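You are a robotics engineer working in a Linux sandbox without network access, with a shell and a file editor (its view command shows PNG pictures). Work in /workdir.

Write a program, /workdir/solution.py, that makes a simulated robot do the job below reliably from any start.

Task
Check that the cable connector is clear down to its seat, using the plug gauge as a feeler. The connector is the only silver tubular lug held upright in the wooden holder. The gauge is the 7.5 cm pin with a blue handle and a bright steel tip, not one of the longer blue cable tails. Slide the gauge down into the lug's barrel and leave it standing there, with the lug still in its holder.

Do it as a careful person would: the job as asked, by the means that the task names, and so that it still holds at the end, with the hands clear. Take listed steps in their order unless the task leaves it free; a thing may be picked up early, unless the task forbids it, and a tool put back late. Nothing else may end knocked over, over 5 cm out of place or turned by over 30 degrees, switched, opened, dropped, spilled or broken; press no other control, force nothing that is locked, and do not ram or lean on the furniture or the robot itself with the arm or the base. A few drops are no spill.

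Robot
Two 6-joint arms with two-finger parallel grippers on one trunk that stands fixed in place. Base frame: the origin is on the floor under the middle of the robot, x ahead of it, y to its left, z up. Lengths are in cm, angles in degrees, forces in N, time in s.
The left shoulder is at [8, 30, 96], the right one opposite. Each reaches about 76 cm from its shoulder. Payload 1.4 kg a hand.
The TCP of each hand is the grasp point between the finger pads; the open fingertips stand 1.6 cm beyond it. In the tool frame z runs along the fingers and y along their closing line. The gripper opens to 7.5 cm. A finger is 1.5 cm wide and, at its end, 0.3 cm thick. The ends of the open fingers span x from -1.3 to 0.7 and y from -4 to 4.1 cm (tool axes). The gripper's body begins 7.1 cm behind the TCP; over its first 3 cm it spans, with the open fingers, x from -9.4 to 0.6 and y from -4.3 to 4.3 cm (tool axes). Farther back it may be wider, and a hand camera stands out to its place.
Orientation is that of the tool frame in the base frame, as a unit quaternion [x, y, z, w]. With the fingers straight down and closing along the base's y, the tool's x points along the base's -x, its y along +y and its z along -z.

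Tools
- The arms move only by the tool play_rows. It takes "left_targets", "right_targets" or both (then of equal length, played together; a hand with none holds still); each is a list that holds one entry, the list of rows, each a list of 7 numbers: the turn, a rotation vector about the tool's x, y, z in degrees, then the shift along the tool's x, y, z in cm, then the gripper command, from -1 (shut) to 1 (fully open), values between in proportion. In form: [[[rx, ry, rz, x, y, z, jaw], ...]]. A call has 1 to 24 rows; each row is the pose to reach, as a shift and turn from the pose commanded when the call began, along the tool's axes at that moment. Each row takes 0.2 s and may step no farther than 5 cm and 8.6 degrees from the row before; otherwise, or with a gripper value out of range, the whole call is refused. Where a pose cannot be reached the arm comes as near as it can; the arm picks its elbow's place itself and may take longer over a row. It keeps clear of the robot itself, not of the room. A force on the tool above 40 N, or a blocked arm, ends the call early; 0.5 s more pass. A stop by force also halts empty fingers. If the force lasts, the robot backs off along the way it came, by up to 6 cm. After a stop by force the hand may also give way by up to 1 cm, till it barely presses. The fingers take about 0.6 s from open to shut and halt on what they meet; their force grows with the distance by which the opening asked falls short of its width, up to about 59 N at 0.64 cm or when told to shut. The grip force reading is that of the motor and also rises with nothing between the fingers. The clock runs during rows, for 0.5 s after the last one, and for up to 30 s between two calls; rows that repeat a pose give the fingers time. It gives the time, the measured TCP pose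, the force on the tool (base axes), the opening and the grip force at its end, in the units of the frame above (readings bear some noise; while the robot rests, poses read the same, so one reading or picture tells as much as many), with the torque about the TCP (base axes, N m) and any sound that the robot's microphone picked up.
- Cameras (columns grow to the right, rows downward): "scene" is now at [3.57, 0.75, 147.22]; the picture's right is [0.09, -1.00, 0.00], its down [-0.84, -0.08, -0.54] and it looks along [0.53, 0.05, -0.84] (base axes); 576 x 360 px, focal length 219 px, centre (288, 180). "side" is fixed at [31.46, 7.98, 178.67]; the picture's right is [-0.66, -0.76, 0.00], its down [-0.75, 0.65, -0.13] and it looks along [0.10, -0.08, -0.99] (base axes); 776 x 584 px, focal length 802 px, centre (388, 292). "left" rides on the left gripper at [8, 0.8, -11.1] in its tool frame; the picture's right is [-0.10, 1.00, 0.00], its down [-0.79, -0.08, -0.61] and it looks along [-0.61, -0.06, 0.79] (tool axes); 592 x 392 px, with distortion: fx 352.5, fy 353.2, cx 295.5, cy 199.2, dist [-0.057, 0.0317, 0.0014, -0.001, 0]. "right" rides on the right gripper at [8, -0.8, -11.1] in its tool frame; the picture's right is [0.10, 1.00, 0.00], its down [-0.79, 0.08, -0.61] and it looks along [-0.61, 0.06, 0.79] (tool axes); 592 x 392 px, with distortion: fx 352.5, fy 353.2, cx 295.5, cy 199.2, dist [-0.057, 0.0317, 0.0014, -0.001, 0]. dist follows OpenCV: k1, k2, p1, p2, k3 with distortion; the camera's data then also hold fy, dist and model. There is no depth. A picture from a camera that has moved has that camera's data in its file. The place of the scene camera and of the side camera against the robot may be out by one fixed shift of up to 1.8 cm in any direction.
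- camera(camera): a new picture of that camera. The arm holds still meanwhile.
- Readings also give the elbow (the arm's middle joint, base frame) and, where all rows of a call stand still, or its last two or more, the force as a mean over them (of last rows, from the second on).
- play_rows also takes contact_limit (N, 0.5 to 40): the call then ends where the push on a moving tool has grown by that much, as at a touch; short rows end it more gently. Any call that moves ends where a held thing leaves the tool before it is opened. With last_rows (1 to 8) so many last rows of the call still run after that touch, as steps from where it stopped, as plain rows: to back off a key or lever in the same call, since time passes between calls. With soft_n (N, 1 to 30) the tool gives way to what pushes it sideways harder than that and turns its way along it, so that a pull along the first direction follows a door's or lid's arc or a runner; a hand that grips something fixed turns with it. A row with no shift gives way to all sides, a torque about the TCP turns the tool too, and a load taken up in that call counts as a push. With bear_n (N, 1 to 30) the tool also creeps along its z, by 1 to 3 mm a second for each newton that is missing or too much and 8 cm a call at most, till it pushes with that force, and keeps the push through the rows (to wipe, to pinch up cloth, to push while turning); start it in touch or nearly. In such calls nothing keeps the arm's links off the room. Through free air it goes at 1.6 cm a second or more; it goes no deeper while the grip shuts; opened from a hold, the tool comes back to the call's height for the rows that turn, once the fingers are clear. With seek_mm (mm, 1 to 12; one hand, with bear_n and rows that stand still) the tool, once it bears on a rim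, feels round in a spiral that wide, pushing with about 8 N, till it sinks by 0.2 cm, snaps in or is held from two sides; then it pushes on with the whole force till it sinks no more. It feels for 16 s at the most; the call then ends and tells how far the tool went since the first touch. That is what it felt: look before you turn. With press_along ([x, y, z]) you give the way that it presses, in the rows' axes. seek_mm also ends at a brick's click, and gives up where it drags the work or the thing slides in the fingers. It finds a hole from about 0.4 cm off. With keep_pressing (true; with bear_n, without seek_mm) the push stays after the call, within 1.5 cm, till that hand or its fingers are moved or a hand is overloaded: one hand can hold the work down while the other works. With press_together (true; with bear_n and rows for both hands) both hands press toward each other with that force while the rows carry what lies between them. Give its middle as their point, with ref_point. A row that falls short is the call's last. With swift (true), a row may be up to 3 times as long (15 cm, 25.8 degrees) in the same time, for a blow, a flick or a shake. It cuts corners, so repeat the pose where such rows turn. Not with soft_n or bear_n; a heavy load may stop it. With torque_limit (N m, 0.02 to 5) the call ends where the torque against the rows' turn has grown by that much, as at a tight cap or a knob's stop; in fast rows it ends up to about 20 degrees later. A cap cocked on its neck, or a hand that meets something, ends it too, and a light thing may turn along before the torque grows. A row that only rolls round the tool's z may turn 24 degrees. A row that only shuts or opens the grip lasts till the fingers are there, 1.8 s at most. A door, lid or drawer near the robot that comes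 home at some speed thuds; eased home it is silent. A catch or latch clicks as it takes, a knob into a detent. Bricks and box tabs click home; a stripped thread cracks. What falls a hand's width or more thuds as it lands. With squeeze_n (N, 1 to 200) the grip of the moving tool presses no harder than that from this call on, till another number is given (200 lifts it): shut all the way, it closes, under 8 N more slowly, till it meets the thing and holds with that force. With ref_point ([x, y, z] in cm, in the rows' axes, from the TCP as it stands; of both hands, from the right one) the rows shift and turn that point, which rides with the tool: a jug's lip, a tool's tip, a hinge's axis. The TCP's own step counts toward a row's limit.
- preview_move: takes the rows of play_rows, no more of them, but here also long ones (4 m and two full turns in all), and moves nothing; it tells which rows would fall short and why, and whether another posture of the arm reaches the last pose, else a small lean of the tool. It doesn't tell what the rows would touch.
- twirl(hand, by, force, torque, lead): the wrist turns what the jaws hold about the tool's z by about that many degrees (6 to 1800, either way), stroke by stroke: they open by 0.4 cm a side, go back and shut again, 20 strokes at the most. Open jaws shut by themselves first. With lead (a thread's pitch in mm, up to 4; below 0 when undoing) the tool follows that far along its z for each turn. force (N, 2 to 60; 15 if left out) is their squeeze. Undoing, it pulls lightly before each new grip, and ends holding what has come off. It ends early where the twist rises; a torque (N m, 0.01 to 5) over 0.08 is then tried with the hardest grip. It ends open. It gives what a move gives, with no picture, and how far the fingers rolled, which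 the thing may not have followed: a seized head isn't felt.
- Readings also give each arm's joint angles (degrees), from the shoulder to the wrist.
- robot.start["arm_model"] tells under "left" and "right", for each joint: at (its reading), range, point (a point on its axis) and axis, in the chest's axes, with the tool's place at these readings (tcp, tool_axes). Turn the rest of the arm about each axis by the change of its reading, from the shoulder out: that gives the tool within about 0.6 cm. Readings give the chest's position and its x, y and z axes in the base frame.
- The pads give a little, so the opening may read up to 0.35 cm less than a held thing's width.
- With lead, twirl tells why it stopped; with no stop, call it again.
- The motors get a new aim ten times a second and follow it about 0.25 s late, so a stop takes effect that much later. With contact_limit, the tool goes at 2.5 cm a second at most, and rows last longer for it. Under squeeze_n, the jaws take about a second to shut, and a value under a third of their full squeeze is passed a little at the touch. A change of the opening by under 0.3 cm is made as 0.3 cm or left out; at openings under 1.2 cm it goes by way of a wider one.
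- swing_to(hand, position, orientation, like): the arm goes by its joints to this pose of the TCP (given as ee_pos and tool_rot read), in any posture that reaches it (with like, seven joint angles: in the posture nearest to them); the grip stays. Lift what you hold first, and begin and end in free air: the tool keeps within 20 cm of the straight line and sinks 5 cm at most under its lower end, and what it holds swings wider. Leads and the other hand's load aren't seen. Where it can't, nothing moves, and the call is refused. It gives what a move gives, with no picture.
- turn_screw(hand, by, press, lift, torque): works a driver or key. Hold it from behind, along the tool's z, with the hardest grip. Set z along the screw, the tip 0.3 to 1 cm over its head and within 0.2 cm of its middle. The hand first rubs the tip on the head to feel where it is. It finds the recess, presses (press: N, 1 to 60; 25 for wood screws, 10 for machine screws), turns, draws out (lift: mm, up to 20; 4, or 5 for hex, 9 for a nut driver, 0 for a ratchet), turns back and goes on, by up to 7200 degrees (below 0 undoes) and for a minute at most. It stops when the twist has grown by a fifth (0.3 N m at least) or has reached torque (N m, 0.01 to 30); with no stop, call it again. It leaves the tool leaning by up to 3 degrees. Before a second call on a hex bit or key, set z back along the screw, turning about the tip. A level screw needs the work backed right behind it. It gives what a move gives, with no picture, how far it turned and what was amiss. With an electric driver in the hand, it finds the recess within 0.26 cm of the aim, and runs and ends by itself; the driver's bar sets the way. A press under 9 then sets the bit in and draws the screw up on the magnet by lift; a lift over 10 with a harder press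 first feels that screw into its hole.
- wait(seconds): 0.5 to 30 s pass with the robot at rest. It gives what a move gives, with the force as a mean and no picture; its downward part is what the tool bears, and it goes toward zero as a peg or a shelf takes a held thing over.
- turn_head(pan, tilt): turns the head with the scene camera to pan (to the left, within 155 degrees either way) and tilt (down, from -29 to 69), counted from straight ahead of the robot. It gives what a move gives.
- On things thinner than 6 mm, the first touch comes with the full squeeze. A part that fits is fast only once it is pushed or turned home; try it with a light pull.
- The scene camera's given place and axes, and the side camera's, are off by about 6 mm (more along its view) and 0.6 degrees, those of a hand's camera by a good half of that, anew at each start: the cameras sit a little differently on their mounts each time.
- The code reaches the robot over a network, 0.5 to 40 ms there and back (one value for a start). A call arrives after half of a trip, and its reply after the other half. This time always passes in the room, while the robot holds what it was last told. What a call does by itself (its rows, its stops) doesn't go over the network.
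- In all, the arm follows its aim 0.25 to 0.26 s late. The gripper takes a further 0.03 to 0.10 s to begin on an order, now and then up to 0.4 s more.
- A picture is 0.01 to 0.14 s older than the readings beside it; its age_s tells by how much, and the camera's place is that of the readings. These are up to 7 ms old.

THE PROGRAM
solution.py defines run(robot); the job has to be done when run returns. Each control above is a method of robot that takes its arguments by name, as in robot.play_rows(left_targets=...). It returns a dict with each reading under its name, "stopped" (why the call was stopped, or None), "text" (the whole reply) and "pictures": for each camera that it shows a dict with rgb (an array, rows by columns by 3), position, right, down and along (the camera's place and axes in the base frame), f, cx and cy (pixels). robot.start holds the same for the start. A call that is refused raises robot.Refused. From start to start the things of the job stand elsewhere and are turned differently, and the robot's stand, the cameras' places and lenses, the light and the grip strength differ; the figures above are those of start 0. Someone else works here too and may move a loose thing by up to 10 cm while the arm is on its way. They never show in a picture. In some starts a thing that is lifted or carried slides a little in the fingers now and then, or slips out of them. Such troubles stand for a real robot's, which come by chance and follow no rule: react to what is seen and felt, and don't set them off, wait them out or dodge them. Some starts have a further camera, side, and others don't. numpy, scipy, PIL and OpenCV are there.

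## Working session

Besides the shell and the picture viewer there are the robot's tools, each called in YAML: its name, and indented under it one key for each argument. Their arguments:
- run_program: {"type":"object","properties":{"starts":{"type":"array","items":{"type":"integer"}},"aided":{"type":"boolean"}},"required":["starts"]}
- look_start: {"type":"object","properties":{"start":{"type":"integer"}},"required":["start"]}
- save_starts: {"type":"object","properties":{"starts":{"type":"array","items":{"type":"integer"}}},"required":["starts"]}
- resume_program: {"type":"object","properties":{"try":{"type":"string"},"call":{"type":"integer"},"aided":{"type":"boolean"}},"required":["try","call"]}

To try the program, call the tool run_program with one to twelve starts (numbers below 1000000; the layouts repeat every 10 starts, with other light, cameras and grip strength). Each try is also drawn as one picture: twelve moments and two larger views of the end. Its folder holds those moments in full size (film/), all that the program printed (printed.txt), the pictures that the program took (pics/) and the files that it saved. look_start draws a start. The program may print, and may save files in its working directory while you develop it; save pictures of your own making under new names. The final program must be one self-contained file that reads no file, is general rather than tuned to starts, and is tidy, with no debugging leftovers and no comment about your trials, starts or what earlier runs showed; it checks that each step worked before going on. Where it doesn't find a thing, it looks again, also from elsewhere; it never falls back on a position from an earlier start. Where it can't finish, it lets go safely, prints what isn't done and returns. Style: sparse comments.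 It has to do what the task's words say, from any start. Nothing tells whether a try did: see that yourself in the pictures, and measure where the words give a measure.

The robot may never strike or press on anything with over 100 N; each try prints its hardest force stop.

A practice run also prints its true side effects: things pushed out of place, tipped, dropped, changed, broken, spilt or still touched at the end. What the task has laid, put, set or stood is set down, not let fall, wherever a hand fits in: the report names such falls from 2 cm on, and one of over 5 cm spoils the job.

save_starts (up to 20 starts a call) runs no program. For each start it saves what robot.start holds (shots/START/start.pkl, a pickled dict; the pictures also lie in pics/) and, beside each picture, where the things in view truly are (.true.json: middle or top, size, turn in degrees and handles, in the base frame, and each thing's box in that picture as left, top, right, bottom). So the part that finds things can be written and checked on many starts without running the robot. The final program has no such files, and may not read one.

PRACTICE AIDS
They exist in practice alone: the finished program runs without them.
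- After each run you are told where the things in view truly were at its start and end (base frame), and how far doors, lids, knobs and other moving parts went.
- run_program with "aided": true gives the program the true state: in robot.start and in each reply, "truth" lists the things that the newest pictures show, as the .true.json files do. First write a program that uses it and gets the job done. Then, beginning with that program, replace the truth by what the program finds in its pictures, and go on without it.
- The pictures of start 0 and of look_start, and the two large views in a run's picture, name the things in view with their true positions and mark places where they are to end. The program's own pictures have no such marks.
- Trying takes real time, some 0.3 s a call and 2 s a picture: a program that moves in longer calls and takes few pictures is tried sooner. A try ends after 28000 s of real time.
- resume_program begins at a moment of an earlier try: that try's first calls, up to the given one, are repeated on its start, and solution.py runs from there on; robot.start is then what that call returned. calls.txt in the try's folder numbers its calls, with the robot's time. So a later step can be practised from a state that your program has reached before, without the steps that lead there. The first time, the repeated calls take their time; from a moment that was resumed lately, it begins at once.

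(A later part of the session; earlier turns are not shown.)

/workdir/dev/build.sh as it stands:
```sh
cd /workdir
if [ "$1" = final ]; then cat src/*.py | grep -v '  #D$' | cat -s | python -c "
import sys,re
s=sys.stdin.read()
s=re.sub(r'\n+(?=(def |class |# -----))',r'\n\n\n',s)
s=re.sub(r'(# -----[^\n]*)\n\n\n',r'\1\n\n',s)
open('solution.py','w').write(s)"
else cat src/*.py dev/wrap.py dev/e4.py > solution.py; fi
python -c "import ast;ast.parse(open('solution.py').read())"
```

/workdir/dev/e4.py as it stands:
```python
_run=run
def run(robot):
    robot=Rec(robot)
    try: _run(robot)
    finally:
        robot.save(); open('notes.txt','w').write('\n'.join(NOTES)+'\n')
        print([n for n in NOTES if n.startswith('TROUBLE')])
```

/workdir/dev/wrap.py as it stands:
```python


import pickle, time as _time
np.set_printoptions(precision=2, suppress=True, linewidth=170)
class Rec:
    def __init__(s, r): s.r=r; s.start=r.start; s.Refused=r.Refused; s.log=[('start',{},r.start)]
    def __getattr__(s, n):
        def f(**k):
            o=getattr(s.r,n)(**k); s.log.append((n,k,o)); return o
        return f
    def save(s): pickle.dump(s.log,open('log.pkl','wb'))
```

```bash
cd /workdir; cat src/e_job.py; cat dev/t23.py
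```

```text
# ---------------------------------------------------------------- the job

class Watch:
    """The free hand's camera, looking at the lug from two sides. What it finds is in the holder's frame."""

    def __init__(self, arm, posts):
        self.arm, self.posts, self.rim = arm, list(posts), RIM

    def sight(self):
        arm, post = self.arm, self.posts[0]
        if np.linalg.norm(post - arm.aim) > 0.1:
            arm.travel(post, OPEN)
        view = arm.look()
        camera = fit_holder(view, arm.room.holder, 75)
        if camera is None:
            raise Trouble("the holder is not where it was")
        off = holder_seen(arm, view, camera, arm.room.holder) - arm.room.holder[:3, 3]
        note('    watch off',off)  #D
        if np.linalg.norm(off) > 0.14 * np.linalg.norm(camera[:3, 3] - RIM):
            raise Trouble("the holder has been moved")
        return view, camera

    def sights(self):
        first = self.sight()
        self.posts.reverse()
        return [first, self.sight()]

    def find_rim(self, sights):
        pixels, contrasts = zip(*(find_mouth(*sight, self.rim) for sight in sights))
        rim = triangulate(sights, pixels, self.rim)
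        note('   rim',rim,np.array(contrasts))  #D
        if min(contrasts) > 0.3 and np.all(np.abs(rim - RIM) < (1.1, 0.7, 0.3)):
            self.rim = rim
        return max(contrasts) > 0.3

    def gauge(self, guess, with_rim=False):
        for search in (50, 70, 90):
            sights = self.sights()
            gauge = track_gauge(sights, guess, search)
            if gauge is not None and (not with_rim or self.find_rim(sights)):
                note('   tip',place(gauge,TIP)-self.rim,'lean',np.degrees(gauge[:2,0]),'tool',self.arm.other.pose[:3,3])  #D
                return gauge
            note('   AGAIN',gauge is None)  #D
        raise Trouble("the gauge and the lug's mouth are not seen")

    def seated(self, gauge, play=0.0):
        """Whether the pin passes through the mouth and ends at the seat; the lug has some play in its slot."""
        depth = (self.rim - place(gauge, TIP))[2]
        miss = np.linalg.norm(np.cross(self.rim - gauge[:3, 3], gauge[:3, 0]))
        return abs(depth - BORE_DEPTH) < 0.5 + play / 3 and miss < BARREL_RADIUS + play and gauge[2, 0] < -0.88


def holder_seen(arm, view, camera, holder):
    """The holder's place as the arm reckons it; the fingers' reading is truer than the camera's direction."""
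    tcp = arm.pose[:3, 3]
    return tcp - holder[:3, :3] @ place(camera @ np.linalg.inv(view.pose), tcp)


def way_back(arm):
    return 0.7 * UP - 5.5 * heading(bearing(arm.pose[:3, 2]))


class Job:
    def __init__(self, robot):
        self.robot, self.room = robot, Room()
        readings = dict(robot.start)
        self.arms = left, right = [Arm(robot, name, readings, self.room) for name in HANDS]
        left.other, right.other = right, left
        self.bench_map, self.handles, self.scene_shift = None, [], np.zeros(3)
        self.haven = self.watch = None

    @property
    def carrier(self):
        return next((arm for arm in self.arms if arm.grasp is not None), None)

    def clear_view(self):
        for arm in self.arms:
            arm.line(pose(tool_axes(0, 10), arm.pose[:3, 3] + [-5, 0, 6]), 2)
            arm.line(arm.park_pose(), 3)

    def overview(self):
        """Finds the things roughly with the head camera."""
        for arm in self.arms:
            arm.park()
        for pan, tilt in ((0, 55), (22, 50), (-22, 50), (0, 42)):
            self.robot.turn_head(pan=pan, tilt=tilt)
            view = View(self.robot.camera(camera="scene")["pictures"]["scene"])
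            view.pose = shifted(view.pose, self.scene_shift)
            holder, self.handles = spot_holder(view, self.room.bench), spot_handles(view, self.room.bench)
            note('  overview',None if holder is None else (holder[:3,3],bearing(holder[:3,0])),*self.handles)  #D
            if holder is not None:
                self.room.holder, self.bench_map = holder, BenchMap(view, self.room.bench)
                self.room.crimper = spot_crimper(view, self.room.bench, self.bench_map.yaw)
                return
        raise Trouble("the holder is not in view")

    def close_looks(self, points, dip):
        """Pictures of the points from the hands, the best place first and then one of the other hand's."""
        plans = [(merit - 100 * i, arm, tool) for arm in self.arms
                 for i, (merit, tool) in enumerate(plan_looks(arm, points, dip))]
        for _, arm, tool in sorted(plans, key=lambda plan: -plan[0]):
            arm.other.park()
            if comfort(*arm.rate(tool, OPEN)) > 0.9:
                arm.travel(tool, OPEN)
                yield arm, arm.look()

    def survey_holder(self):
        """Finds at which end of the holder the lug stands, and what the head camera's places are out by."""
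        rough, found = self.room.holder, []
        for arm, view in self.close_looks(place(rough, CORNERS), 42):
            camera = fit_holder(view, rough)
            if camera is None:
                continue
            contrasts = [find_mouth(view, camera, RIM * (end, 1, 1))[1] for end in (1, -1)]
            found.append((*holder_seen(arm, view, camera, rough), *contrasts))
            note('   survey',arm.name,np.array(found[-1]))  #D
            *middle, here, there = np.mean(found, 0)
            if len(found) > 1 and abs(here - there) > 0.3:
                break
        if not found or abs(here - there) < 0.3:
            raise Trouble("no upright lug is seen on the holder")
        if abs(middle[2] - self.room.bench) > 1.6:
            self.room.bench = middle[2]
        self.room.holder = pose(rough[:3, :3] @ about("z", 180.0 * (there > here)), (*middle[:2], self.room.bench))
        shift = self.room.holder[:3, 3] - rough[:3, 3]
        if np.linalg.norm(shift) < 4.5:
            self.scene_shift = self.scene_shift + shift * (1, 1, 0)
            self.handles = [handle + shift for handle in self.handles]
            self.bench_map.cells += shift
            if self.room.crimper is not None:
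                self.room.crimper = shifted(self.room.crimper, shift)

    def locate_gauge(self):
        around_holder = place(self.room.holder, [(9, 0, HANDLE_RADIUS), (-9, 0, HANDLE_RADIUS)])
        for rough in [*self.handles[:3], *around_holder]:
            for tried, (_, view) in enumerate(self.close_looks(rough + ring(4, 6), 55)):
                gauge = find_gauge(view, self.room.bench, rough, 12)
                if gauge is not None:
                    middle = np.r_[gauge[:2, 3], self.room.bench + HANDLE_RADIUS]
                    return pose(gauge[:3, :3], (middle + rough) / 2 if np.linalg.norm(middle - rough) < 3.5 else middle)
                if tried == 2:
                    break
        raise Trouble("the gauge is not found")

    def pick(self, arm, gauge, options):
        """Takes the gauge by its handle. If it lies so that the chosen grasp won't do, returns how it lies."""
        grasp, bench = best_grasp(arm, gauge, options)[0], self.room.bench
        arm.other.park()
        tool = gauge @ grasp
        arm.travel(shifted(tool, HOVER * UP), PICK_OPENING)
        for _ in range(4):
            gauge = find_gauge(arm.look(), bench, gauge[:3, 3], 7)
            if gauge is None:
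                arm.failed.append(tool)
                raise Trouble("the gauge is not under the hand")
            note('   hover sees',gauge[:3,3],bearing(gauge[:3,0]),'tool',arm.pose[:3,3])  #D
            higher = np.clip(gauge[2, 3] - HANDLE_RADIUS - bench, -0.7, 1)
            gauge[2, 3] = bench + HANDLE_RADIUS
            tool = gauge @ grasp
            off, twist = np.linalg.norm((tool - arm.pose)[:2, 3]), np.linalg.norm(turn_of(tool[:3, :3] @ arm.pose[:3, :3].T))
            if at_bench(arm, tool) < min(0.5, best_grasp(arm, gauge, options)[1] - 0.1) or twist > 25 or off > 4:
                return gauge
            if off < 0.5 and twist < 3.5:
                break
            arm.settle(shifted(tool, (higher + HOVER - 0.4) * UP), 0.3, 2)
        arm.settle(shifted(tool, (higher + 1.7) * UP), 0.2, 2)
        if not arm.sink(tool[:3, 3], 3.5):
            raise Trouble("the fingers did not come down on the bench")
        arm.grip(1.8)
        arm.grip(0)
        arm.grasp, self.haven = grasp, tool
        note('   width',arm.readings[arm.name+'_grip_width'],'z',arm.pose[2,3])  #D
        if not arm.holding:
            arm.failed.append(tool)
            self.let_go(arm, PICK_OPENING, LIFT)
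            raise Trouble("the fingers missed the handle")
        arm.draw_back(LIFT)
        arm.look()  #D
        return None

    def set_down(self, arm, inserters):
        """Lays the gauge ready for the insertion, or else for the other hand. Returns how it lies, and for whom."""
        berths = self.bench_map.berths(self.haven[:3, 3], self.room.holder)
        for takers, options in ((inserters, FEW_FINAL_GRASPS), ([arm.other], FEW_GRASPS)):
            plan = plan_set_down(arm, takers, options, *berths)
            if plan is not None:
                gauge, grasp = plan
                arm.other.park()
                self.lay(arm, gauge @ grasp)
                return gauge, takers
        raise Trouble("there is no good place to lay the gauge down")

    def lay(self, arm, tool):
        arm.travel(shifted(tool, HOVER * UP))
        arm.settle(shifted(tool, 2 * UP), 0.5, 1)
        if not arm.sink(tool[:3, 3], 4):
            raise Trouble("the gauge did not come down on the bench")
        self.let_go(arm, PICK_OPENING, LIFT)

    @staticmethod
    def let_go(arm, opening, way):
        arm.grasp = None
        arm.grip(opening)
        arm.draw_back(way)

    def take_gauge(self):
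        """Gets the gauge into the hand that is to insert it, laying it down another way round if need be."""
        merits = {arm: plan_insertion(arm, FINAL_GRASPS[0][0])[0] for arm in self.arms}
        able = [arm for arm in self.arms if merits[arm] > max(merits.values()) - 1]
        if not able:
            raise Trouble("there is no room for a hand at the lug")
        gauge, takers = self.locate_gauge(), able
        for _ in range(7):
            direct = {arm: best_grasp(arm, gauge, FINAL_GRASPS)[1] for arm in able}
            arm = max(direct, key=direct.get)
            note('  gauge',gauge[:3,3],bearing(gauge[:3,0]),{a.name:round(v,2) for a,v in direct.items()})  #D
            if direct[arm] > 0.9:
                gauge = self.pick(arm, gauge, FINAL_GRASPS)
                if gauge is None:
                    return
                continue
            ease = {arm: best_grasp(arm, gauge, ANY_GRASPS)[1] for arm in self.arms}
            arm = max(ease, key=lambda arm: min(ease[arm], 1.5) + 0.6 * (arm in takers))
            if ease[arm] < 0.3:
                raise Trouble("the gauge lies where no hand can take it")
            gauge = self.pick(arm, gauge, ANY_GRASPS)
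            if gauge is None:
                gauge, takers = self.set_down(arm, able)
        raise Trouble("the gauge could not be taken the right way round")

    def insert(self, arm):
        _, facing, posts = plan_insertion(arm, arm.grasp)
        if facing is None:
            raise Trouble("there is no room for the hand at the lug")
        holder, watch = self.room.holder, Watch(arm.other, posts)
        stance = upright(place(holder, RIM), facing, *STAGING) @ arm.grasp
        arm.other.park()
        arm.travel(stance)
        self.watch = watch
        gauge = watch.gauge(np.linalg.inv(holder) @ arm.pose @ np.linalg.inv(arm.grasp), with_rim=True)
        probes = [np.zeros(3), np.zeros(3), *ring(0.25, 5)[[0, 2, 4, 1, 3]], *ring(0.45, 5)]
        for _ in range(60):
            before, off = arm.pose, place(gauge, TIP) - watch.rim - probes[0]
            focus = place(np.linalg.inv(arm.grasp), TIP)
            tip, wide = place(before, focus), np.linalg.norm(off[:2])
            lean = holder[:3, :3] @ np.degrees(np.cross(gauge[:3, 0], -UP))
            askew = np.linalg.norm(lean)
            rim = tip - holder[:3, :3] @ off
            if watch.seated(gauge):
                self.let_go(arm, RELEASE_OPENING, way_back(arm))
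                if not watch.seated(watch.gauge(gauge), LUG_PLAY):
                    raise Trouble("the gauge did not stay in the barrel")
                return
            if off[2] < 0.25 and wide < 2:
                arm.settle(shifted(before, (1.6 - off[2]) * UP), 0.3, 2, focus)
            elif wide < 0.1 + 0.12 * off[2] and off[2] < 1.4 and askew < 3.5:
                arm.sink(rim, off[2] + BORE_DEPTH + 0.8, focus)
                probes.append(probes.pop(0))  # should the pin land on the rim, the next try aims a little aside
            else:
                target = rim + UP * (1.4 if wide > 0.8 else 0.9)
                if wide > 2 and off[2] < 1.2:
                    target[:2] = (tip + (rim - tip) * (1 - 2 / wide))[:2]
                goal = pose(turn(lean * (askew > 2.5) * (1 - 0.8 / max(askew, 1))), target) @ shifted(before, -tip)
                if np.linalg.norm(turn_of(goal[:3, :3] @ stance[:3, :3].T)) > 20 or arm.linkage.solve(goal)[1] < 0:
                    raise Trouble("the gauge sits askew in the fingers")
                arm.settle(goal, 0.08, 4, focus)
            guess = np.linalg.inv(holder) @ arm.pose @ np.linalg.inv(before) @ holder @ gauge
            gauge = watch.gauge(guess, with_rim=place(guess, TIP)[2] > RIM[2] + 1)
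        raise Trouble("the pin did not go down into the barrel")

    def free_hands(self):
        """Lays a gauge that is still held down where it was taken, and brings the fingers into free air."""
        arm = self.carrier
        if arm is not None:
            tip = place(arm.pose @ np.linalg.inv(arm.grasp), TIP) - place(self.room.holder, RIM)
            at_lug = self.watch is not None and np.linalg.norm(tip[:2]) < 3.5
            if arm.width <= EMPTY:
                self.let_go(arm, PICK_OPENING, at_lug * way_back(arm))
            else:
                if at_lug:
                    arm.draw_back(max(2.5 - tip[2], 0.5) * UP)
                    arm.draw_back(way_back(arm))
                self.watch = None
                arm.other.park()
                self.lay(arm, self.haven)
        for arm in self.arms:
            if arm.pose[2, 3] < self.room.bench + 3:
                arm.draw_back(LIFT)

    def seated_after_all(self):
        watch, self.watch = self.watch, None
        gauge = watch and track_gauge(watch.sights(), upright(watch.rim, 0, -BORE_DEPTH), 35)
        return gauge is not None and watch.seated(gauge, LUG_PLAY)

    def work(self):
        """Returns None once the job is done, or else the last trouble."""
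        trouble = None
        for _ in range(ATTEMPTS):
            try:
                if trouble is None:
                    self.clear_view()
                else:
                    self.free_hands()
                    if self.seated_after_all():
                        return None
                self.overview()
                self.survey_holder()
                self.take_gauge()
                self.insert(self.carrier)
                return None
            except Trouble as error:
                trouble = error
                note('TROUBLE',error)  #D
        return trouble

    def finish(self):
        self.free_hands()
        for arm in sorted(self.arms, key=lambda arm: arm.opening < OPEN):
            arm.park()


def run(robot):
    job = Job(robot)
    trouble = job.work()
    if trouble is None:
        print("The gauge stands in the lug's barrel, down at the seat.")
    else:
        print(f"Not done: the gauge is not in the lug's barrel ({trouble}).")
    try:
        job.finish()
    except Trouble as error:
        print(f"Not done: the hands are not back at rest ({error}).")
exec(open('/workdir/dev/lib.py').read())
import time
note=lambda *a:None
s=pickle.load(open(f'/workdir/shots/0/start.pkl','rb'))
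def bench_map(dx,dy,H,g):
    M=BenchMap.__new__(BenchMap)
    x, y = np.meshgrid(np.arange(25, 90, 0.5), np.arange(-60, 60, 0.5), indexing="ij")
    M.cells=np.stack([x,y,np.full_like(x,84)],-1); X,Y=x-dx,y-dy
    b=(X>38)&(X<80)&~((X>58)&(Y>-11)&(Y<28))&~((np.abs(X-51)<3.5)&(Y>31))&(np.hypot(X-47,Y-20)>3.5)&(np.hypot(x-g[0],y-g[1])>2.5)
    M.blue=(np.abs(y-H[1]+17)<3)&((np.abs(x-H[0]+2)<0.8)|(np.abs(x-H[0]-3)<0.8))
    M.bare=b&~M.blue; return M
def one(seed):
    r=np.random.default_rng(seed)
    dx=r.choice([0,0,5,10,15]); dy=r.choice([-10,-5,0,5,10]); room=Room()
    H=np.array([dx+r.choice([47,47,53.3]),dy+r.uniform(-24,0),84])
    if H[0]-dx>50: H[1]=dy+r.uniform(-14,-8)
    while 1:
        c=np.array([dx+r.uniform(41,53),dy+r.uniform(-3,22),84.57])
        if c[1]-H[1]>10.5: break
    yaw=r.uniform(-180,180); G=pose(about('z',yaw),c-1.8*heading(yaw))
    R=dict(s); arms={h:Arm(None,h,R,room) for h in HANDS}; arms['left'].other,arms['right'].other=arms['right'],arms['left']
    room.holder=pose(about('z',90),H); room.crimper=pose(position=(59.4+dx,-1.5+dy,84))
    looks=[len(plan_looks(a,place(room.holder,CORNERS),42)) for a in arms.values()],[len(plan_looks(a,G[:3,3]+ring(4,6),55)) for a in arms.values()]
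    merits={a:plan_insertion(a,FINAL_GRASPS[0][0])[0] for a in arms.values()}
    able=[a for a in merits if merits[a]>max(merits.values())-1]
    res='ok'
    if not sum(looks[0]) or not sum(looks[1]): res='NOLOOK'
    elif not able: res='NOINSERT'
    elif max(best_grasp(a,G,FINAL_GRASPS)[1] for a in able)>0.9: res='direct'
    else:
        takers=able; res='LOOP'
        for n in range(4):
            if max(best_grasp(a,G,FINAL_GRASPS)[1] for a in able)>0.9: res='regrasp%d'%n; break
            ease={a:best_grasp(a,G,ANY_GRASPS)[1] for a in arms.values()}
            arm=max(ease,key=lambda a:min(ease[a],1.5)+0.6*(a in takers))
            if ease[arm]<0.3: res='NOGRASP %.1f'%ease[arm]; break
            arm.grasp=best_grasp(arm,G,ANY_GRASPS)[0]; arm.opening=0
            tool=G@arm.grasp; R[arm.name+'_ee_pos']=tool[:3,3]
            B=bench_map(dx,dy,H,c).berths(tool[:3,3],room.holder)
            for takers,opt in ((able,FEW_FINAL_GRASPS),([arm.other],FEW_GRASPS)):
                plan=plan_set_down(arm,takers,opt,*B)
                if plan is not None: break
            arm.grasp=None
            if plan is None: res='NOBERTH '+arm.name; break
            G=plan[0]
    return seed,res,dx,dy,H[:2],c[:2],round(yaw),np.array(list(merits.values())),looks
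if __name__=='__main__':
    from multiprocessing import Pool
    from collections import Counter
    with Pool(2) as p: R=p.map(one,range(int(sys.argv[1])))
    print(Counter((int(r[2]),r[1].split()[0]) for r in R))
    for r in sorted(R,key=lambda r:(r[1][:6],r[2])):
        if r[1][0].isupper(): print(*r)
```

```bash
cd /workdir; sh dev/build.sh; cat dev/sum.py; ls runs | tail -3; nproc
```

```text
import sys,glob,re
for d in sorted(glob.glob(f'/workdir/runs/{sys.argv[1]}_start*'),key=lambda d:int(d.split('start')[-1])):
    N=open(d+'/notes.txt').read().split('\n')
    g=lambda p:[n for n in N if n.startswith(p)]
    print(d.split('start')[-1],'picks',[n.split()[1] for n in g('   width')],'looks',len(g('   tip')),'first',re.sub(' +',' ',g('  gauge')[0].split('{')[0][7:]) if g('  gauge') else None,'| stage',re.sub(' +',' ',g('   tip')[0].split('tool')[0][6:]) if g('   tip') else None,[n[8:70] for n in g('TROUBLE')],len(g('    no route')))
015_start15
015_start18
015_start19
2
```

run_program:
  starts: [40,41,42,43,44,45,46,47,48,49]
  aided: true

```text
start 40: the program ran to its end; ended at 162 s after 118 calls; force stops 0; side effects: none; picture: runs/016_start40/film.png
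truly, at the start (base frame, cm): plug gauge middle [47.6, 13.1, 84.5], turned -152.0 degrees; first lug barrel top [52.0, -2.4, 88.7], turned -180.0 degrees; stripped tail middle [50.0, -22.4, 84.6], turned -90.0 degrees; stripped tail middle [55.0, -22.4, 84.6], turned -90.0 degrees; wire brush middle [55.0, 45.0, 86.0], turned -90.0 degrees; lug holder middle [52.0, -5.4, 85.5], turned -180.0 degrees; lug crimper pointer middle [68.0, 21.5, 91.5], turned to 0.0 degrees (shut 0.0, open 240.0); large aluminium cable lug middle [52.0, -2.4, 88.2], turned -180.0 degrees; sleeved joint middle [49.0, -65.0, 85.1], turned -90.0 degrees; sponge middle [77.0, -35.0, 85.6]; sleeved joint middle [55.0, -65.0, 85.1], turned -90.0 degrees; lug crimper release valve middle [64.4, -1.5, 91.4], turned to 90.0 degrees (shut 0.0, open 90.0); lug crimper pump lever middle [67.2, -8.5, 105.4], turned to -0.0 degrees (shut 0.0, open 32.0); lug top drawer middle [61.9, 55.0, 66.3], slid to 0.0 (shut 0.0, open 36.0); gland top drawer middle [61.9, 5.0, 66.3], slid to 0.0 (shut 0.0, open 36.0); lug crimper die middle [73.0, 4.8, 92.1], slid to 0.0 (shut 0.0, open 4.0)
truly, at the end (base frame, cm): plug gauge middle [51.9, -3.7, 92.2], turned 62.0 degrees; first lug barrel top [52.1, -2.8, 88.6], turned 180.0 degrees; wire brush middle [55.0, 45.0, 86.0], turned -90.0 degrees; stripped tail middle [50.0, -22.4, 84.6], turned -90.0 degrees; sleeved joint middle [49.0, -65.0, 85.1], turned -90.0 degrees; stripped tail middle [55.0, -22.4, 84.6], turned -90.0 degrees; sleeved joint middle [55.0, -65.0, 85.1], turned -90.0 degrees; lug crimper pointer middle [68.0, 21.5, 91.5], turned to 0.0 degrees (shut 0.0, open 240.0); lug holder middle [52.0, -5.4, 85.5], turned 180.0 degrees
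truly, parts that move: lug crimper pointer turns from 0 (shut) to 240 (open) degrees: 0 at the start, 0 to 0 on the way, 0 at the end; lug crimper release valve turns from 0 (shut) to 90 (open) degrees: 90 at the start, 90 to 90 on the way, 90 at the end; lug crimper pump lever turns from 0 (shut) to 32 (open) degrees: -0 at the start, -0 to -0 on the way, -0 at the end; lug top drawer slides from 0 (shut) to 360 (open) mm: 0 at the start, 0 to 0 on the way, 0 at the end; gland top drawer slides from 0 (shut) to 360 (open) mm: 0 at the start, 0 to 0 on the way, 0 at the end; lug crimper die slides from 0 (shut) to 40 (open) mm: 0 at the start, 0 to 0 on the way, 0 at the end; gland second drawer slides from 0 (shut) to 360 (open) mm: 0 at the start, 0 to 0 on the way, 0 at the end
The gauge stands in the lug's barrel, down at the seat.
[]

start 41: the program ran to its end; ended at 157 s after 111 calls; force stops 0; side effects: none; picture: runs/016_start41/film.png
truly, at the start (base frame, cm): plug gauge middle [50.7, 19.9, 84.5], turned 94.0 degrees; first lug barrel top [47.0, 4.4, 88.7], turned 180.0 degrees; stripped tail middle [45.0, -15.6, 84.6], turned -90.0 degrees; stripped tail middle [50.0, -15.6, 84.6], turned -90.0 degrees; wire brush middle [50.0, 50.0, 86.0], turned -90.0 degrees; lug crimper pointer middle [63.0, 26.5, 91.5], turned to 0.0 degrees (shut 0.0, open 240.0); large aluminium cable lug middle [47.0, 4.4, 88.2], turned 180.0 degrees; lug holder middle [47.0, 1.4, 85.5], turned -180.0 degrees; sleeved joint middle [44.0, -60.0, 85.1], turned -90.0 degrees; sleeved joint middle [50.0, -60.0, 85.1], turned -90.0 degrees; sponge middle [72.0, -30.0, 85.6]; lug crimper release valve middle [59.4, 3.5, 91.4], turned to 90.0 degrees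 (shut 0.0, open 90.0); gland top drawer middle [56.9, 10.0, 66.3], slid to 0.0 (shut 0.0, open 36.0); lug crimper die middle [68.0, 9.8, 92.1], slid to 0.0 (shut 0.0, open 4.0); lug crimper pump lever middle [62.2, -3.5, 105.4], turned to -0.0 degrees (shut 0.0, open 32.0); lug top drawer middle [56.9, 60.0, 66.3], slid to 0.0 (shut 0.0, open 36.0)
truly, at the end (base frame, cm): plug gauge middle [47.1, 4.3, 92.3], turned -59.0 degrees; first lug barrel top [47.1, 4.4, 88.7], turned 180.0 degrees; wire brush middle [50.0, 50.0, 86.0], turned -90.0 degrees; sleeved joint middle [44.0, -60.0, 85.1], turned -90.0 degrees; sleeved joint middle [50.0, -60.0, 85.1], turned -90.0 degrees; stripped tail middle [45.0, -15.6, 84.6], turned -90.0 degrees; stripped tail middle [50.0, -15.6, 84.6], turned -90.0 degrees; lug crimper pointer middle [63.0, 26.5, 91.5], turned to 0.0 degrees (shut 0.0, open 240.0); large aluminium cable lug middle [47.1, 4.4, 88.2], turned 180.0 degrees
truly, parts that move: lug crimper pointer turns from 0 (shut) to 240 (open) degrees: 0 at the start, 0 to 0 on the way, 0 at the end; lug crimper release valve turns from 0 (shut) to 90 (open) degrees: 90 at the start, 90 to 90 on the way, 90 at the end; gland top drawer slides from 0 (shut) to 360 (open) mm: 0 at the start, 0 to 0 on the way, 0 at the end; lug crimper die slides from 0 (shut) to 40 (open) mm: 0 at the start, 0 to 0 on the way, 0 at the end; lug crimper pump lever turns from 0 (shut) to 32 (open) degrees: -0 at the start, -0 to -0 on the way, -0 at the end; lug top drawer slides from 0 (shut) to 360 (open) mm: 0 at the start, 0 to 0 on the way, 0 at the end; cap cupboard left door turns from 0 (shut) to 105 (open) degrees: 0 at the start, 0 to 0 on the way, 0 at the end; gland second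 drawer slides from 0 (shut) to 360 (open) mm: 0 at the start, 0 to 0 on the way, 0 at the end
The gauge stands in the lug's barrel, down at the seat.
[]

start 42: the program ran to its end; ended at 156 s after 110 calls; force stops 0; side effects: none; picture: runs/016_start42/film.png
truly, at the start (base frame, cm): plug gauge middle [52.7, 20.2, 84.5], turned 128.0 degrees; first lug barrel top [47.0, 7.5, 88.7], turned -180.0 degrees; stripped tail middle [45.0, -12.5, 84.6], turned -90.0 degrees; wire brush middle [50.0, 50.0, 86.0], turned -90.0 degrees; stripped tail middle [50.0, -12.5, 84.6], turned -90.0 degrees; lug crimper pointer middle [63.0, 26.5, 91.5], turned to 0.0 degrees (shut 0.0, open 240.0); large aluminium cable lug middle [47.0, 7.5, 88.2], turned -180.0 degrees; lug holder middle [47.0, 4.5, 85.5], turned -180.0 degrees; sleeved joint middle [44.0, -60.0, 85.1], turned -90.0 degrees; sleeved joint middle [50.0, -60.0, 85.1], turned -90.0 degrees; sponge middle [72.0, -30.0, 85.6]; lug crimper release valve middle [59.4, 3.5, 91.4], turned to 90.0 degrees (shut 0.0, open 90.0); gland top drawer middle [56.9, 10.0, 66.3], slid to 0.0 (shut 0.0, open 36.0); lug crimper die middle [68.0, 9.8, 92.1], slid to 0.0 (shut 0.0, open 4.0); lug crimper pump lever middle [62.2, -3.5, 105.4], turned to -0.0 degrees (shut 0.0, open 32.0); lug top drawer middle [56.9, 60.0, 66.3], slid to 0.0 (shut 0.0, open 36.0)
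truly, at the end (base frame, cm): plug gauge middle [46.9, 6.6, 92.3], turned 64.0 degrees; first lug barrel top [47.1, 7.2, 88.7], turned 180.0 degrees; wire brush middle [50.0, 50.0, 86.0], turned -90.0 degrees; sleeved joint middle [44.0, -60.0, 85.1], turned -90.0 degrees; sleeved joint middle [50.0, -60.0, 85.1], turned -90.0 degrees; stripped tail middle [45.0, -12.5, 84.6], turned -90.0 degrees; lug crimper pointer middle [63.0, 26.5, 91.5], turned to 0.0 degrees (shut 0.0, open 240.0); stripped tail middle [50.0, -12.5, 84.6], turned -90.0 degrees; large aluminium cable lug middle [47.1, 7.2, 88.2], turned 180.0 degrees; lug holder middle [47.0, 4.5, 85.5], turned 180.0 degrees
truly, parts that move: lug crimper pointer turns from 0 (shut) to 240 (open) degrees: 0 at the start, 0 to 0 on the way, 0 at the end; lug crimper release valve turns from 0 (shut) to 90 (open) degrees: 90 at the start, 90 to 90 on the way, 90 at the end; gland top drawer slides from 0 (shut) to 360 (open) mm: 0 at the start, 0 to 0 on the way, 0 at the end; lug crimper die slides from 0 (shut) to 40 (open) mm: 0 at the start, 0 to 0 on the way, 0 at the end; lug crimper pump lever turns from 0 (shut) to 32 (open) degrees: -0 at the start, -0 to -0 on the way, -0 at the end; lug top drawer slides from 0 (shut) to 360 (open) mm: 0 at the start, 0 to 0 on the way, 0 at the end; cap cupboard left door turns from 0 (shut) to 105 (open) degrees: 0 at the start, 0 to 0 on the way, 0 at the end; gland second drawer slides from 0 (shut) to 360 (open) mm: 0 at the start, 0 to 0 on the way, 0 at the end
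The gauge stands in the lug's barrel, down at the seat.
[]

start 43: the program ran to its end; ended at 154 s after 114 calls; force stops 0; side effects: none; picture: runs/016_start43/film.png
truly, at the start (base frame, cm): plug gauge middle [45.3, 3.7, 84.5], turned 137.0 degrees; first lug barrel top [47.0, -26.0, 88.7], turned 180.0 degrees; lug holder middle [47.0, -29.0, 85.5], turned -180.0 degrees; large aluminium cable lug middle [47.0, -26.0, 88.2], turned 180.0 degrees; wire brush middle [50.0, 40.0, 86.0], turned -90.0 degrees; stripped tail middle [45.0, -46.0, 84.6], turned -90.0 degrees; stripped tail middle [50.0, -46.0, 84.6], turned -90.0 degrees; lug crimper release valve middle [59.4, -6.5, 91.4], turned to 90.0 degrees (shut 0.0, open 90.0); lug crimper pump lever middle [62.2, -13.5, 105.4], turned to -0.0 degrees (shut 0.0, open 32.0); sponge middle [72.0, -40.0, 85.6]; lug top drawer middle [56.9, 50.0, 66.3], slid to 0.0 (shut 0.0, open 36.0); sleeved joint middle [44.0, -70.0, 85.1], turned -90.0 degrees; gland top drawer middle [56.9, 0.0, 66.3], slid to 0.0 (shut 0.0, open 36.0); sleeved joint middle [50.0, -70.0, 85.1], turned -90.0 degrees; lug crimper die middle [68.0, -0.2, 92.1], slid to 0.0 (shut 0.0, open 4.0)
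truly, at the end (base frame, cm): plug gauge middle [47.1, -27.0, 92.3], turned 83.0 degrees; first lug barrel top [47.0, -26.3, 88.7], turned 180.0 degrees; stripped tail middle [45.0, -46.0, 84.6], turned -90.0 degrees; large aluminium cable lug middle [47.0, -26.3, 88.2], turned 180.0 degrees; lug holder middle [47.0, -29.0, 85.5], turned 180.0 degrees; wire brush middle [50.0, 40.0, 86.0], turned -90.0 degrees; stripped tail middle [50.0, -46.0, 84.6], turned -90.0 degrees; sleeved joint middle [44.0, -70.0, 85.1], turned -90.0 degrees; sleeved joint middle [50.0, -70.0, 85.1], turned -90.0 degrees; lug crimper pump lever middle [62.2, -13.5, 105.4], turned to -0.0 degrees (shut 0.0, open 32.0)
truly, parts that move: lug crimper release valve turns from 0 (shut) to 90 (open) degrees: 90 at the start, 90 to 90 on the way, 90 at the end; lug crimper pump lever turns from 0 (shut) to 32 (open) degrees: -0 at the start, -0 to -0 on the way, -0 at the end; lug top drawer slides from 0 (shut) to 360 (open) mm: 0 at the start, 0 to 0 on the way, 0 at the end; gland top drawer slides from 0 (shut) to 360 (open) mm: 0 at the start, 0 to 0 on the way, 0 at the end; lug crimper die slides from 0 (shut) to 40 (open) mm: 0 at the start, 0 to 0 on the way, 0 at the end; gland second drawer slides from 0 (shut) to 360 (open) mm: 0 at the start, 0 to 0 on the way, 0 at the end
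The gauge stands in the lug's barrel, down at the seat.
[]

start 44: the program ran to its end; ended at 146 s after 113 calls; force stops 0; side effects: none; picture: runs/016_start44/film.png
truly, at the start (base frame, cm): plug gauge middle [48.9, -0.3, 84.5], turned -147.0 degrees; first lug barrel top [52.0, -16.4, 88.7], turned 180.0 degrees; stripped tail middle [50.0, -36.4, 84.6], turned -90.0 degrees; lug holder middle [52.0, -19.4, 85.5], turned -180.0 degrees; stripped tail middle [55.0, -36.4, 84.6], turned -90.0 degrees; large aluminium cable lug middle [52.0, -16.4, 88.2], turned 180.0 degrees; wire brush middle [55.0, 45.0, 86.0], turned -90.0 degrees; lug crimper pointer middle [68.0, 21.5, 91.5], turned to 0.0 degrees (shut 0.0, open 240.0); sleeved joint middle [49.0, -65.0, 85.1], turned -90.0 degrees; sponge middle [77.0, -35.0, 85.6]; lug crimper release valve middle [64.4, -1.5, 91.4], turned to 90.0 degrees (shut 0.0, open 90.0); sleeved joint middle [55.0, -65.0, 85.1], turned -90.0 degrees; lug crimper pump lever middle [67.2, -8.5, 105.4], turned to -0.0 degrees (shut 0.0, open 32.0); lug top drawer middle [61.9, 55.0, 66.3], slid to 0.0 (shut 0.0, open 36.0); gland top drawer middle [61.9, 5.0, 66.3], slid to 0.0 (shut 0.0, open 36.0); lug crimper die middle [73.0, 4.8, 92.1], slid to 0.0 (shut 0.0, open 4.0)
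truly, at the end (base frame, cm): plug gauge middle [52.3, -16.5, 92.3], turned 93.0 degrees; first lug barrel top [52.1, -16.4, 88.7], turned 180.0 degrees; stripped tail middle [50.0, -36.4, 84.6], turned -90.0 degrees; wire brush middle [55.0, 45.0, 86.0], turned -90.0 degrees; stripped tail middle [55.0, -36.4, 84.6], turned -90.0 degrees; lug holder middle [52.0, -19.4, 85.5], turned 180.0 degrees; large aluminium cable lug middle [52.1, -16.4, 88.2], turned 180.0 degrees; sleeved joint middle [49.0, -65.0, 85.1], turned -90.0 degrees; sleeved joint middle [55.0, -65.0, 85.1], turned -90.0 degrees; lug crimper pointer middle [68.0, 21.5, 91.5], turned to 0.0 degrees (shut 0.0, open 240.0); insulation strip middle [52.0, 76.0, 87.1], turned -90.0 degrees
truly, parts that move: lug crimper pointer turns from 0 (shut) to 240 (open) degrees: 0 at the start, 0 to 0 on the way, 0 at the end; lug crimper release valve turns from 0 (shut) to 90 (open) degrees: 90 at the start, 90 to 90 on the way, 90 at the end; lug crimper pump lever turns from 0 (shut) to 32 (open) degrees: -0 at the start, -0 to -0 on the way, -0 at the end; lug top drawer slides from 0 (shut) to 360 (open) mm: 0 at the start, 0 to 0 on the way, 0 at the end; gland top drawer slides from 0 (shut) to 360 (open) mm: 0 at the start, 0 to 0 on the way, 0 at the end; lug crimper die slides from 0 (shut) to 40 (open) mm: 0 at the start, 0 to 0 on the way, 0 at the end; gland second drawer slides from 0 (shut) to 360 (open) mm: 0 at the start, 0 to 0 on the way, 0 at the end
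The gauge stands in the lug's barrel, down at the seat.
[]

start 45: the program ran to its end; ended at 173 s after 117 calls; force stops 0; side effects: none; picture: runs/016_start45/film.png
truly, at the start (base frame, cm): plug gauge middle [44.4, -5.4, 84.5], turned -91.0 degrees; first lug barrel top [53.4, -13.0, 88.7], turned -180.0 degrees; stripped tail middle [51.4, -33.0, 84.6], turned -90.0 degrees; wire brush middle [50.0, 40.0, 86.0], turned -90.0 degrees; stripped tail middle [56.4, -33.0, 84.6], turned -90.0 degrees; lug holder middle [53.4, -16.0, 85.5], turned -180.0 degrees; large aluminium cable lug middle [53.4, -13.0, 88.2], turned -180.0 degrees; lug crimper pointer middle [63.0, 16.5, 91.5], turned to 0.0 degrees (shut 0.0, open 240.0); lug crimper release valve middle [59.4, -6.5, 91.4], turned to 90.0 degrees (shut 0.0, open 90.0); lug crimper pump lever middle [62.2, -13.5, 105.4], turned to -0.0 degrees (shut 0.0, open 32.0); sponge middle [72.0, -40.0, 85.6]; lug top drawer middle [56.9, 50.0, 66.3], slid to 0.0 (shut 0.0, open 36.0); sleeved joint middle [50.0, -70.0, 85.1], turned -90.0 degrees; gland top drawer middle [56.9, 0.0, 66.3], slid to 0.0 (shut 0.0, open 36.0); lug crimper die middle [68.0, -0.2, 92.1], slid to 0.0 (shut 0.0, open 4.0)
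truly, at the end (base frame, cm): plug gauge middle [53.5, -13.8, 92.3], turned 84.0 degrees; first lug barrel top [53.5, -13.3, 88.7], turned 180.0 degrees; wire brush middle [50.0, 40.0, 86.0], turned -90.0 degrees; stripped tail middle [51.4, -33.0, 84.6], turned -90.0 degrees; stripped tail middle [56.4, -33.0, 84.6], turned -90.0 degrees; lug holder middle [53.4, -16.0, 85.5], turned 180.0 degrees; sleeved joint middle [44.0, -70.0, 85.1], turned -90.0 degrees; large aluminium cable lug middle [53.5, -13.3, 88.2], turned 180.0 degrees; sleeved joint middle [50.0, -70.0, 85.1], turned -90.0 degrees; lug crimper pump lever middle [62.2, -13.5, 105.4], turned to -0.0 degrees (shut 0.0, open 32.0); lug crimper pointer middle [63.0, 16.5, 91.5], turned to 0.0 degrees (shut 0.0, open 240.0); sponge middle [72.0, -40.0, 85.6]
truly, parts that move: lug crimper pointer turns from 0 (shut) to 240 (open) degrees: 0 at the start, 0 to 0 on the way, 0 at the end; lug crimper release valve turns from 0 (shut) to 90 (open) degrees: 90 at the start, 90 to 90 on the way, 90 at the end; lug crimper pump lever turns from 0 (shut) to 32 (open) degrees: -0 at the start, -0 to -0 on the way, -0 at the end; lug top drawer slides from 0 (shut) to 360 (open) mm: 0 at the start, 0 to 0 on the way, 0 at the end; gland top drawer slides from 0 (shut) to 360 (open) mm: 0 at the start, 0 to 0 on the way, 0 at the end; lug crimper die slides from 0 (shut) to 40 (open) mm: 0 at the start, 0 to 0 on the way, 0 at the end; gland second drawer slides from 0 (shut) to 360 (open) mm: 0 at the start, 0 to 0 on the way, 0 at the end
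The gauge stands in the lug's barrel, down at the seat.
[]

start 46: the program ran to its end; ended at 228 s after 166 calls; force stops 0; side effects: none; picture: runs/016_start46/film.png
truly, at the start (base frame, cm): plug gauge middle [43.5, 5.8, 84.5], turned 101.0 degrees; first lug barrel top [47.0, -14.8, 88.7], turned 180.0 degrees; stripped tail middle [45.0, -34.8, 84.6], turned -90.0 degrees; stripped tail middle [50.0, -34.8, 84.6], turned -90.0 degrees; lug holder middle [47.0, -17.8, 85.5], turned -180.0 degrees; wire brush middle [50.0, 45.0, 86.0], turned -90.0 degrees; large aluminium cable lug middle [47.0, -14.8, 88.2], turned 180.0 degrees; lug crimper pointer middle [63.0, 21.5, 91.5], turned to 0.0 degrees (shut 0.0, open 240.0); sponge middle [72.0, -35.0, 85.6]; lug crimper release valve middle [59.4, -1.5, 91.4], turned to 90.0 degrees (shut 0.0, open 90.0); lug crimper pump lever middle [62.2, -8.5, 105.4], turned to -0.0 degrees (shut 0.0, open 32.0); lug top drawer middle [56.9, 55.0, 66.3], slid to 0.0 (shut 0.0, open 36.0); gland top drawer middle [56.9, 5.0, 66.3], slid to 0.0 (shut 0.0, open 36.0); lug crimper die middle [68.0, 4.8, 92.1], slid to 0.0 (shut 0.0, open 4.0); cap cupboard left door middle [40.9, -37.6, 44.2], turned to 0.0 degrees (shut 0.0, open 105.0)
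truly, at the end (base frame, cm): plug gauge middle [47.1, -13.5, 92.2], turned -76.0 degrees; first lug barrel top [47.1, -14.4, 88.6], turned 180.0 degrees; stripped tail middle [45.0, -34.8, 84.6], turned -90.0 degrees; wire brush middle [50.0, 45.0, 86.0], turned -90.0 degrees; stripped tail middle [50.0, -34.8, 84.6], turned -90.0 degrees; lug holder middle [47.0, -17.8, 85.5], turned 180.0 degrees; large aluminium cable lug middle [47.1, -14.4, 88.2], turned 180.0 degrees; sleeved joint middle [44.0, -65.0, 85.1], turned -90.0 degrees; sleeved joint middle [50.0, -65.0, 85.1], turned -90.0 degrees; lug crimper pointer middle [63.0, 21.5, 91.5], turned to 0.0 degrees (shut 0.0, open 240.0)
truly, parts that move: lug crimper pointer turns from 0 (shut) to 240 (open) degrees: 0 at the start, 0 to 0 on the way, 0 at the end; lug crimper release valve turns from 0 (shut) to 90 (open) degrees: 90 at the start, 90 to 90 on the way, 90 at the end; lug crimper pump lever turns from 0 (shut) to 32 (open) degrees: -0 at the start, -0 to -0 on the way, -0 at the end; lug top drawer slides from 0 (shut) to 360 (open) mm: 0 at the start, 0 to 0 on the way, 0 at the end; gland top drawer slides from 0 (shut) to 360 (open) mm: 0 at the start, 0 to 0 on the way, 0 at the end; lug crimper die slides from 0 (shut) to 40 (open) mm: 0 at the start, 0 to 0 on the way, 0 at the end; cap cupboard left door turns from 0 (shut) to 105 (open) degrees: 0 at the start, 0 to 0 on the way, 0 at the end; gland second drawer slides from 0 (shut) to 360 (open) mm: 0 at the start, 0 to 0 on the way, 0 at the end
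The gauge stands in the lug's barrel, down at the seat.
[]

start 47: the program ran to its end; ended at 158 s after 114 calls; force stops 0; side effects: none; picture: runs/016_start47/film.png
truly, at the start (base frame, cm): plug gauge middle [48.6, 15.5, 84.5], turned -26.0 degrees; first lug barrel top [52.9, -8.0, 88.7], turned -180.0 degrees; stripped tail middle [50.9, -28.0, 84.6], turned -90.0 degrees; wire brush middle [50.0, 45.0, 86.0], turned -90.0 degrees; stripped tail middle [55.9, -28.0, 84.6], turned -90.0 degrees; lug holder middle [52.9, -11.0, 85.5], turned -180.0 degrees; lug crimper pointer middle [63.0, 21.5, 91.5], turned to 0.0 degrees (shut 0.0, open 240.0); large aluminium cable lug middle [52.9, -8.0, 88.2], turned -180.0 degrees; sponge middle [72.0, -35.0, 85.6]; lug crimper release valve middle [59.4, -1.5, 91.4], turned to 90.0 degrees (shut 0.0, open 90.0); sleeved joint middle [44.0, -65.0, 85.1], turned -90.0 degrees; lug crimper pump lever middle [62.2, -8.5, 105.4], turned to -0.0 degrees (shut 0.0, open 32.0); sleeved joint middle [50.0, -65.0, 85.1], turned -90.0 degrees; lug top drawer middle [56.9, 55.0, 66.3], slid to 0.0 (shut 0.0, open 36.0); gland top drawer middle [56.9, 5.0, 66.3], slid to 0.0 (shut 0.0, open 36.0); lug crimper die middle [68.0, 4.8, 92.1], slid to 0.0 (shut 0.0, open 4.0)
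truly, at the end (base frame, cm): plug gauge middle [53.0, -8.8, 92.3], turned 85.0 degrees; first lug barrel top [52.9, -8.3, 88.7], turned 180.0 degrees; wire brush middle [50.0, 45.0, 86.0], turned -90.0 degrees; stripped tail middle [50.9, -28.0, 84.6], turned -90.0 degrees; sleeved joint middle [44.0, -65.0, 85.1], turned -90.0 degrees; stripped tail middle [55.9, -28.0, 84.6], turned -90.0 degrees; sleeved joint middle [50.0, -65.0, 85.1], turned -90.0 degrees; lug crimper pointer middle [63.0, 21.5, 91.5], turned to 0.0 degrees (shut 0.0, open 240.0); lug holder middle [52.9, -11.0, 85.5], turned 180.0 degrees; large aluminium cable lug middle [52.9, -8.3, 88.2], turned 180.0 degrees
truly, parts that move: lug crimper pointer turns from 0 (shut) to 240 (open) degrees: 0 at the start, 0 to 0 on the way, 0 at the end; lug crimper release valve turns from 0 (shut) to 90 (open) degrees: 90 at the start, 90 to 90 on the way, 90 at the end; lug crimper pump lever turns from 0 (shut) to 32 (open) degrees: -0 at the start, -0 to -0 on the way, -0 at the end; lug top drawer slides from 0 (shut) to 360 (open) mm: 0 at the start, 0 to 0 on the way, 0 at the end; gland top drawer slides from 0 (shut) to 360 (open) mm: 0 at the start, 0 to 0 on the way, 0 at the end; lug crimper die slides from 0 (shut) to 40 (open) mm: 0 at the start, 0 to 0 on the way, 0 at the end; cap cupboard left door turns from 0 (shut) to 105 (open) degrees: 0 at the start, 0 to 0 on the way, 0 at the end; gland second drawer slides from 0 (shut) to 360 (open) mm: 0 at the start, 0 to 0 on the way, 0 at the end
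The gauge stands in the lug's barrel, down at the seat.
[]

start 48: the program ran to its end; ended at 121 s after 79 calls; force stops 0; side effects: none; picture: runs/016_start48/film.png
truly, at the start (base frame, cm): plug gauge middle [41.6, 21.5, 84.5], turned -73.0 degrees; first lug barrel top [47.0, 2.5, 88.7], turned -180.0 degrees; stripped tail middle [45.0, -17.5, 84.6], turned -90.0 degrees; wire brush middle [50.0, 45.0, 86.0], turned -90.0 degrees; stripped tail middle [50.0, -17.5, 84.6], turned -90.0 degrees; lug crimper pointer middle [63.0, 21.5, 91.5], turned to 0.0 degrees (shut 0.0, open 240.0); large aluminium cable lug middle [47.0, 2.5, 88.2], turned -180.0 degrees; lug holder middle [47.0, -0.5, 85.5], turned -180.0 degrees; sponge middle [72.0, -35.0, 85.6]; lug crimper release valve middle [59.4, -1.5, 91.4], turned to 90.0 degrees (shut 0.0, open 90.0); lug crimper pump lever middle [62.2, -8.5, 105.4], turned to -0.0 degrees (shut 0.0, open 32.0); sleeved joint middle [44.0, -65.0, 85.1], turned -90.0 degrees; sleeved joint middle [50.0, -65.0, 85.1], turned -90.0 degrees; lug top drawer middle [56.9, 55.0, 66.3], slid to 0.0 (shut 0.0, open 36.0); gland top drawer middle [56.9, 5.0, 66.3], slid to 0.0 (shut 0.0, open 36.0); lug crimper die middle [68.0, 4.8, 92.1], slid to 0.0 (shut 0.0, open 4.0)
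truly, at the end (base frame, cm): plug gauge middle [47.1, 1.7, 92.3], turned 81.0 degrees; first lug barrel top [47.1, 2.2, 88.7], turned 180.0 degrees; wire brush middle [50.0, 45.0, 86.0], turned -90.0 degrees; stripped tail middle [45.0, -17.5, 84.6], turned -90.0 degrees; sleeved joint middle [44.0, -65.0, 85.1], turned -90.0 degrees; stripped tail middle [50.0, -17.5, 84.6], turned -90.0 degrees; sleeved joint middle [50.0, -65.0, 85.1], turned -90.0 degrees; lug crimper pointer middle [63.0, 21.5, 91.5], turned to 0.0 degrees (shut 0.0, open 240.0); large aluminium cable lug middle [47.1, 2.2, 88.2], turned 180.0 degrees; lug crimper pump lever middle [62.2, -8.5, 105.4], turned to -0.0 degrees (shut 0.0, open 32.0); sponge middle [72.0, -35.0, 85.6]
truly, parts that move: lug crimper pointer turns from 0 (shut) to 240 (open) degrees: 0 at the start, 0 to 0 on the way, 0 at the end; lug crimper release valve turns from 0 (shut) to 90 (open) degrees: 90 at the start, 90 to 90 on the way, 90 at the end; lug crimper pump lever turns from 0 (shut) to 32 (open) degrees: -0 at the start, -0 to -0 on the way, -0 at the end; lug top drawer slides from 0 (shut) to 360 (open) mm: 0 at the start, 0 to 0 on the way, 0 at the end; gland top drawer slides from 0 (shut) to 360 (open) mm: 0 at the start, 0 to 0 on the way, 0 at the end; lug crimper die slides from 0 (shut) to 40 (open) mm: 0 at the start, 0 to 0 on the way, 0 at the end; gland second drawer slides from 0 (shut) to 360 (open) mm: 0 at the start, 0 to 0 on the way, 0 at the end
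The gauge stands in the lug's barrel, down at the seat.
[]

start 49: the program ran to its end; ended at 164 s after 117 calls; force stops 0; side effects: none; picture: runs/016_start49/film.png
truly, at the start (base frame, cm): plug gauge middle [62.8, 4.4, 84.5], turned -176.0 degrees; first lug barrel top [62.0, -5.1, 88.7], turned -180.0 degrees; stripped tail middle [60.0, -25.1, 84.6], turned -90.0 degrees; stripped tail middle [65.0, -25.1, 84.6], turned -90.0 degrees; wire brush middle [65.0, 40.0, 86.0], turned -90.0 degrees; lug holder middle [62.0, -8.1, 85.5], turned -180.0 degrees; large aluminium cable lug middle [62.0, -5.1, 88.2], turned -180.0 degrees; lug crimper pointer middle [78.0, 16.5, 91.5], turned to 0.0 degrees (shut 0.0, open 240.0); lug crimper release valve middle [74.4, -6.5, 91.4], turned to 90.0 degrees (shut 0.0, open 90.0); lug top drawer middle [71.9, 50.0, 66.3], slid to 0.0 (shut 0.0, open 36.0); lug crimper pump lever middle [77.2, -13.5, 105.4], turned to -0.0 degrees (shut 0.0, open 32.0)
truly, at the end (base frame, cm): plug gauge middle [62.3, -5.1, 92.3], turned 69.0 degrees; first lug barrel top [62.1, -5.1, 88.7], turned 180.0 degrees; stripped tail middle [60.0, -25.1, 84.6], turned -90.0 degrees; wire brush middle [65.0, 40.0, 86.0], turned -90.0 degrees; stripped tail middle [65.0, -25.1, 84.6], turned -90.0 degrees; sleeved joint middle [59.0, -70.0, 85.1], turned -90.0 degrees; insulation strip middle [58.7, 71.0, 87.1], turned -90.0 degrees
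truly, parts that move: lug crimper pointer turns from 0 (shut) to 240 (open) degrees: 0 at the start, 0 to 0 on the way, 0 at the end; lug crimper release valve turns from 0 (shut) to 90 (open) degrees: 90 at the start, 90 to 90 on the way, 90 at the end; lug top drawer slides from 0 (shut) to 360 (open) mm: 0 at the start, 0 to 0 on the way, 0 at the end; lug crimper pump lever turns from 0 (shut) to 32 (open) degrees: -0 at the start, -0 to -0 on the way, -0 at the end; lug crimper die slides from 0 (shut) to 40 (open) mm: 0 at the start, 0 to 0 on the way, 0 at the end; gland top drawer slides from 0 (shut) to 360 (open) mm: 0 at the start, 0 to 0 on the way, 0 at the end; gland second drawer slides from 0 (shut) to 360 (open) mm: 0 at the start, 0 to 0 on the way, 0 at the end
The gauge stands in the lug's barrel, down at the seat.
[]
```

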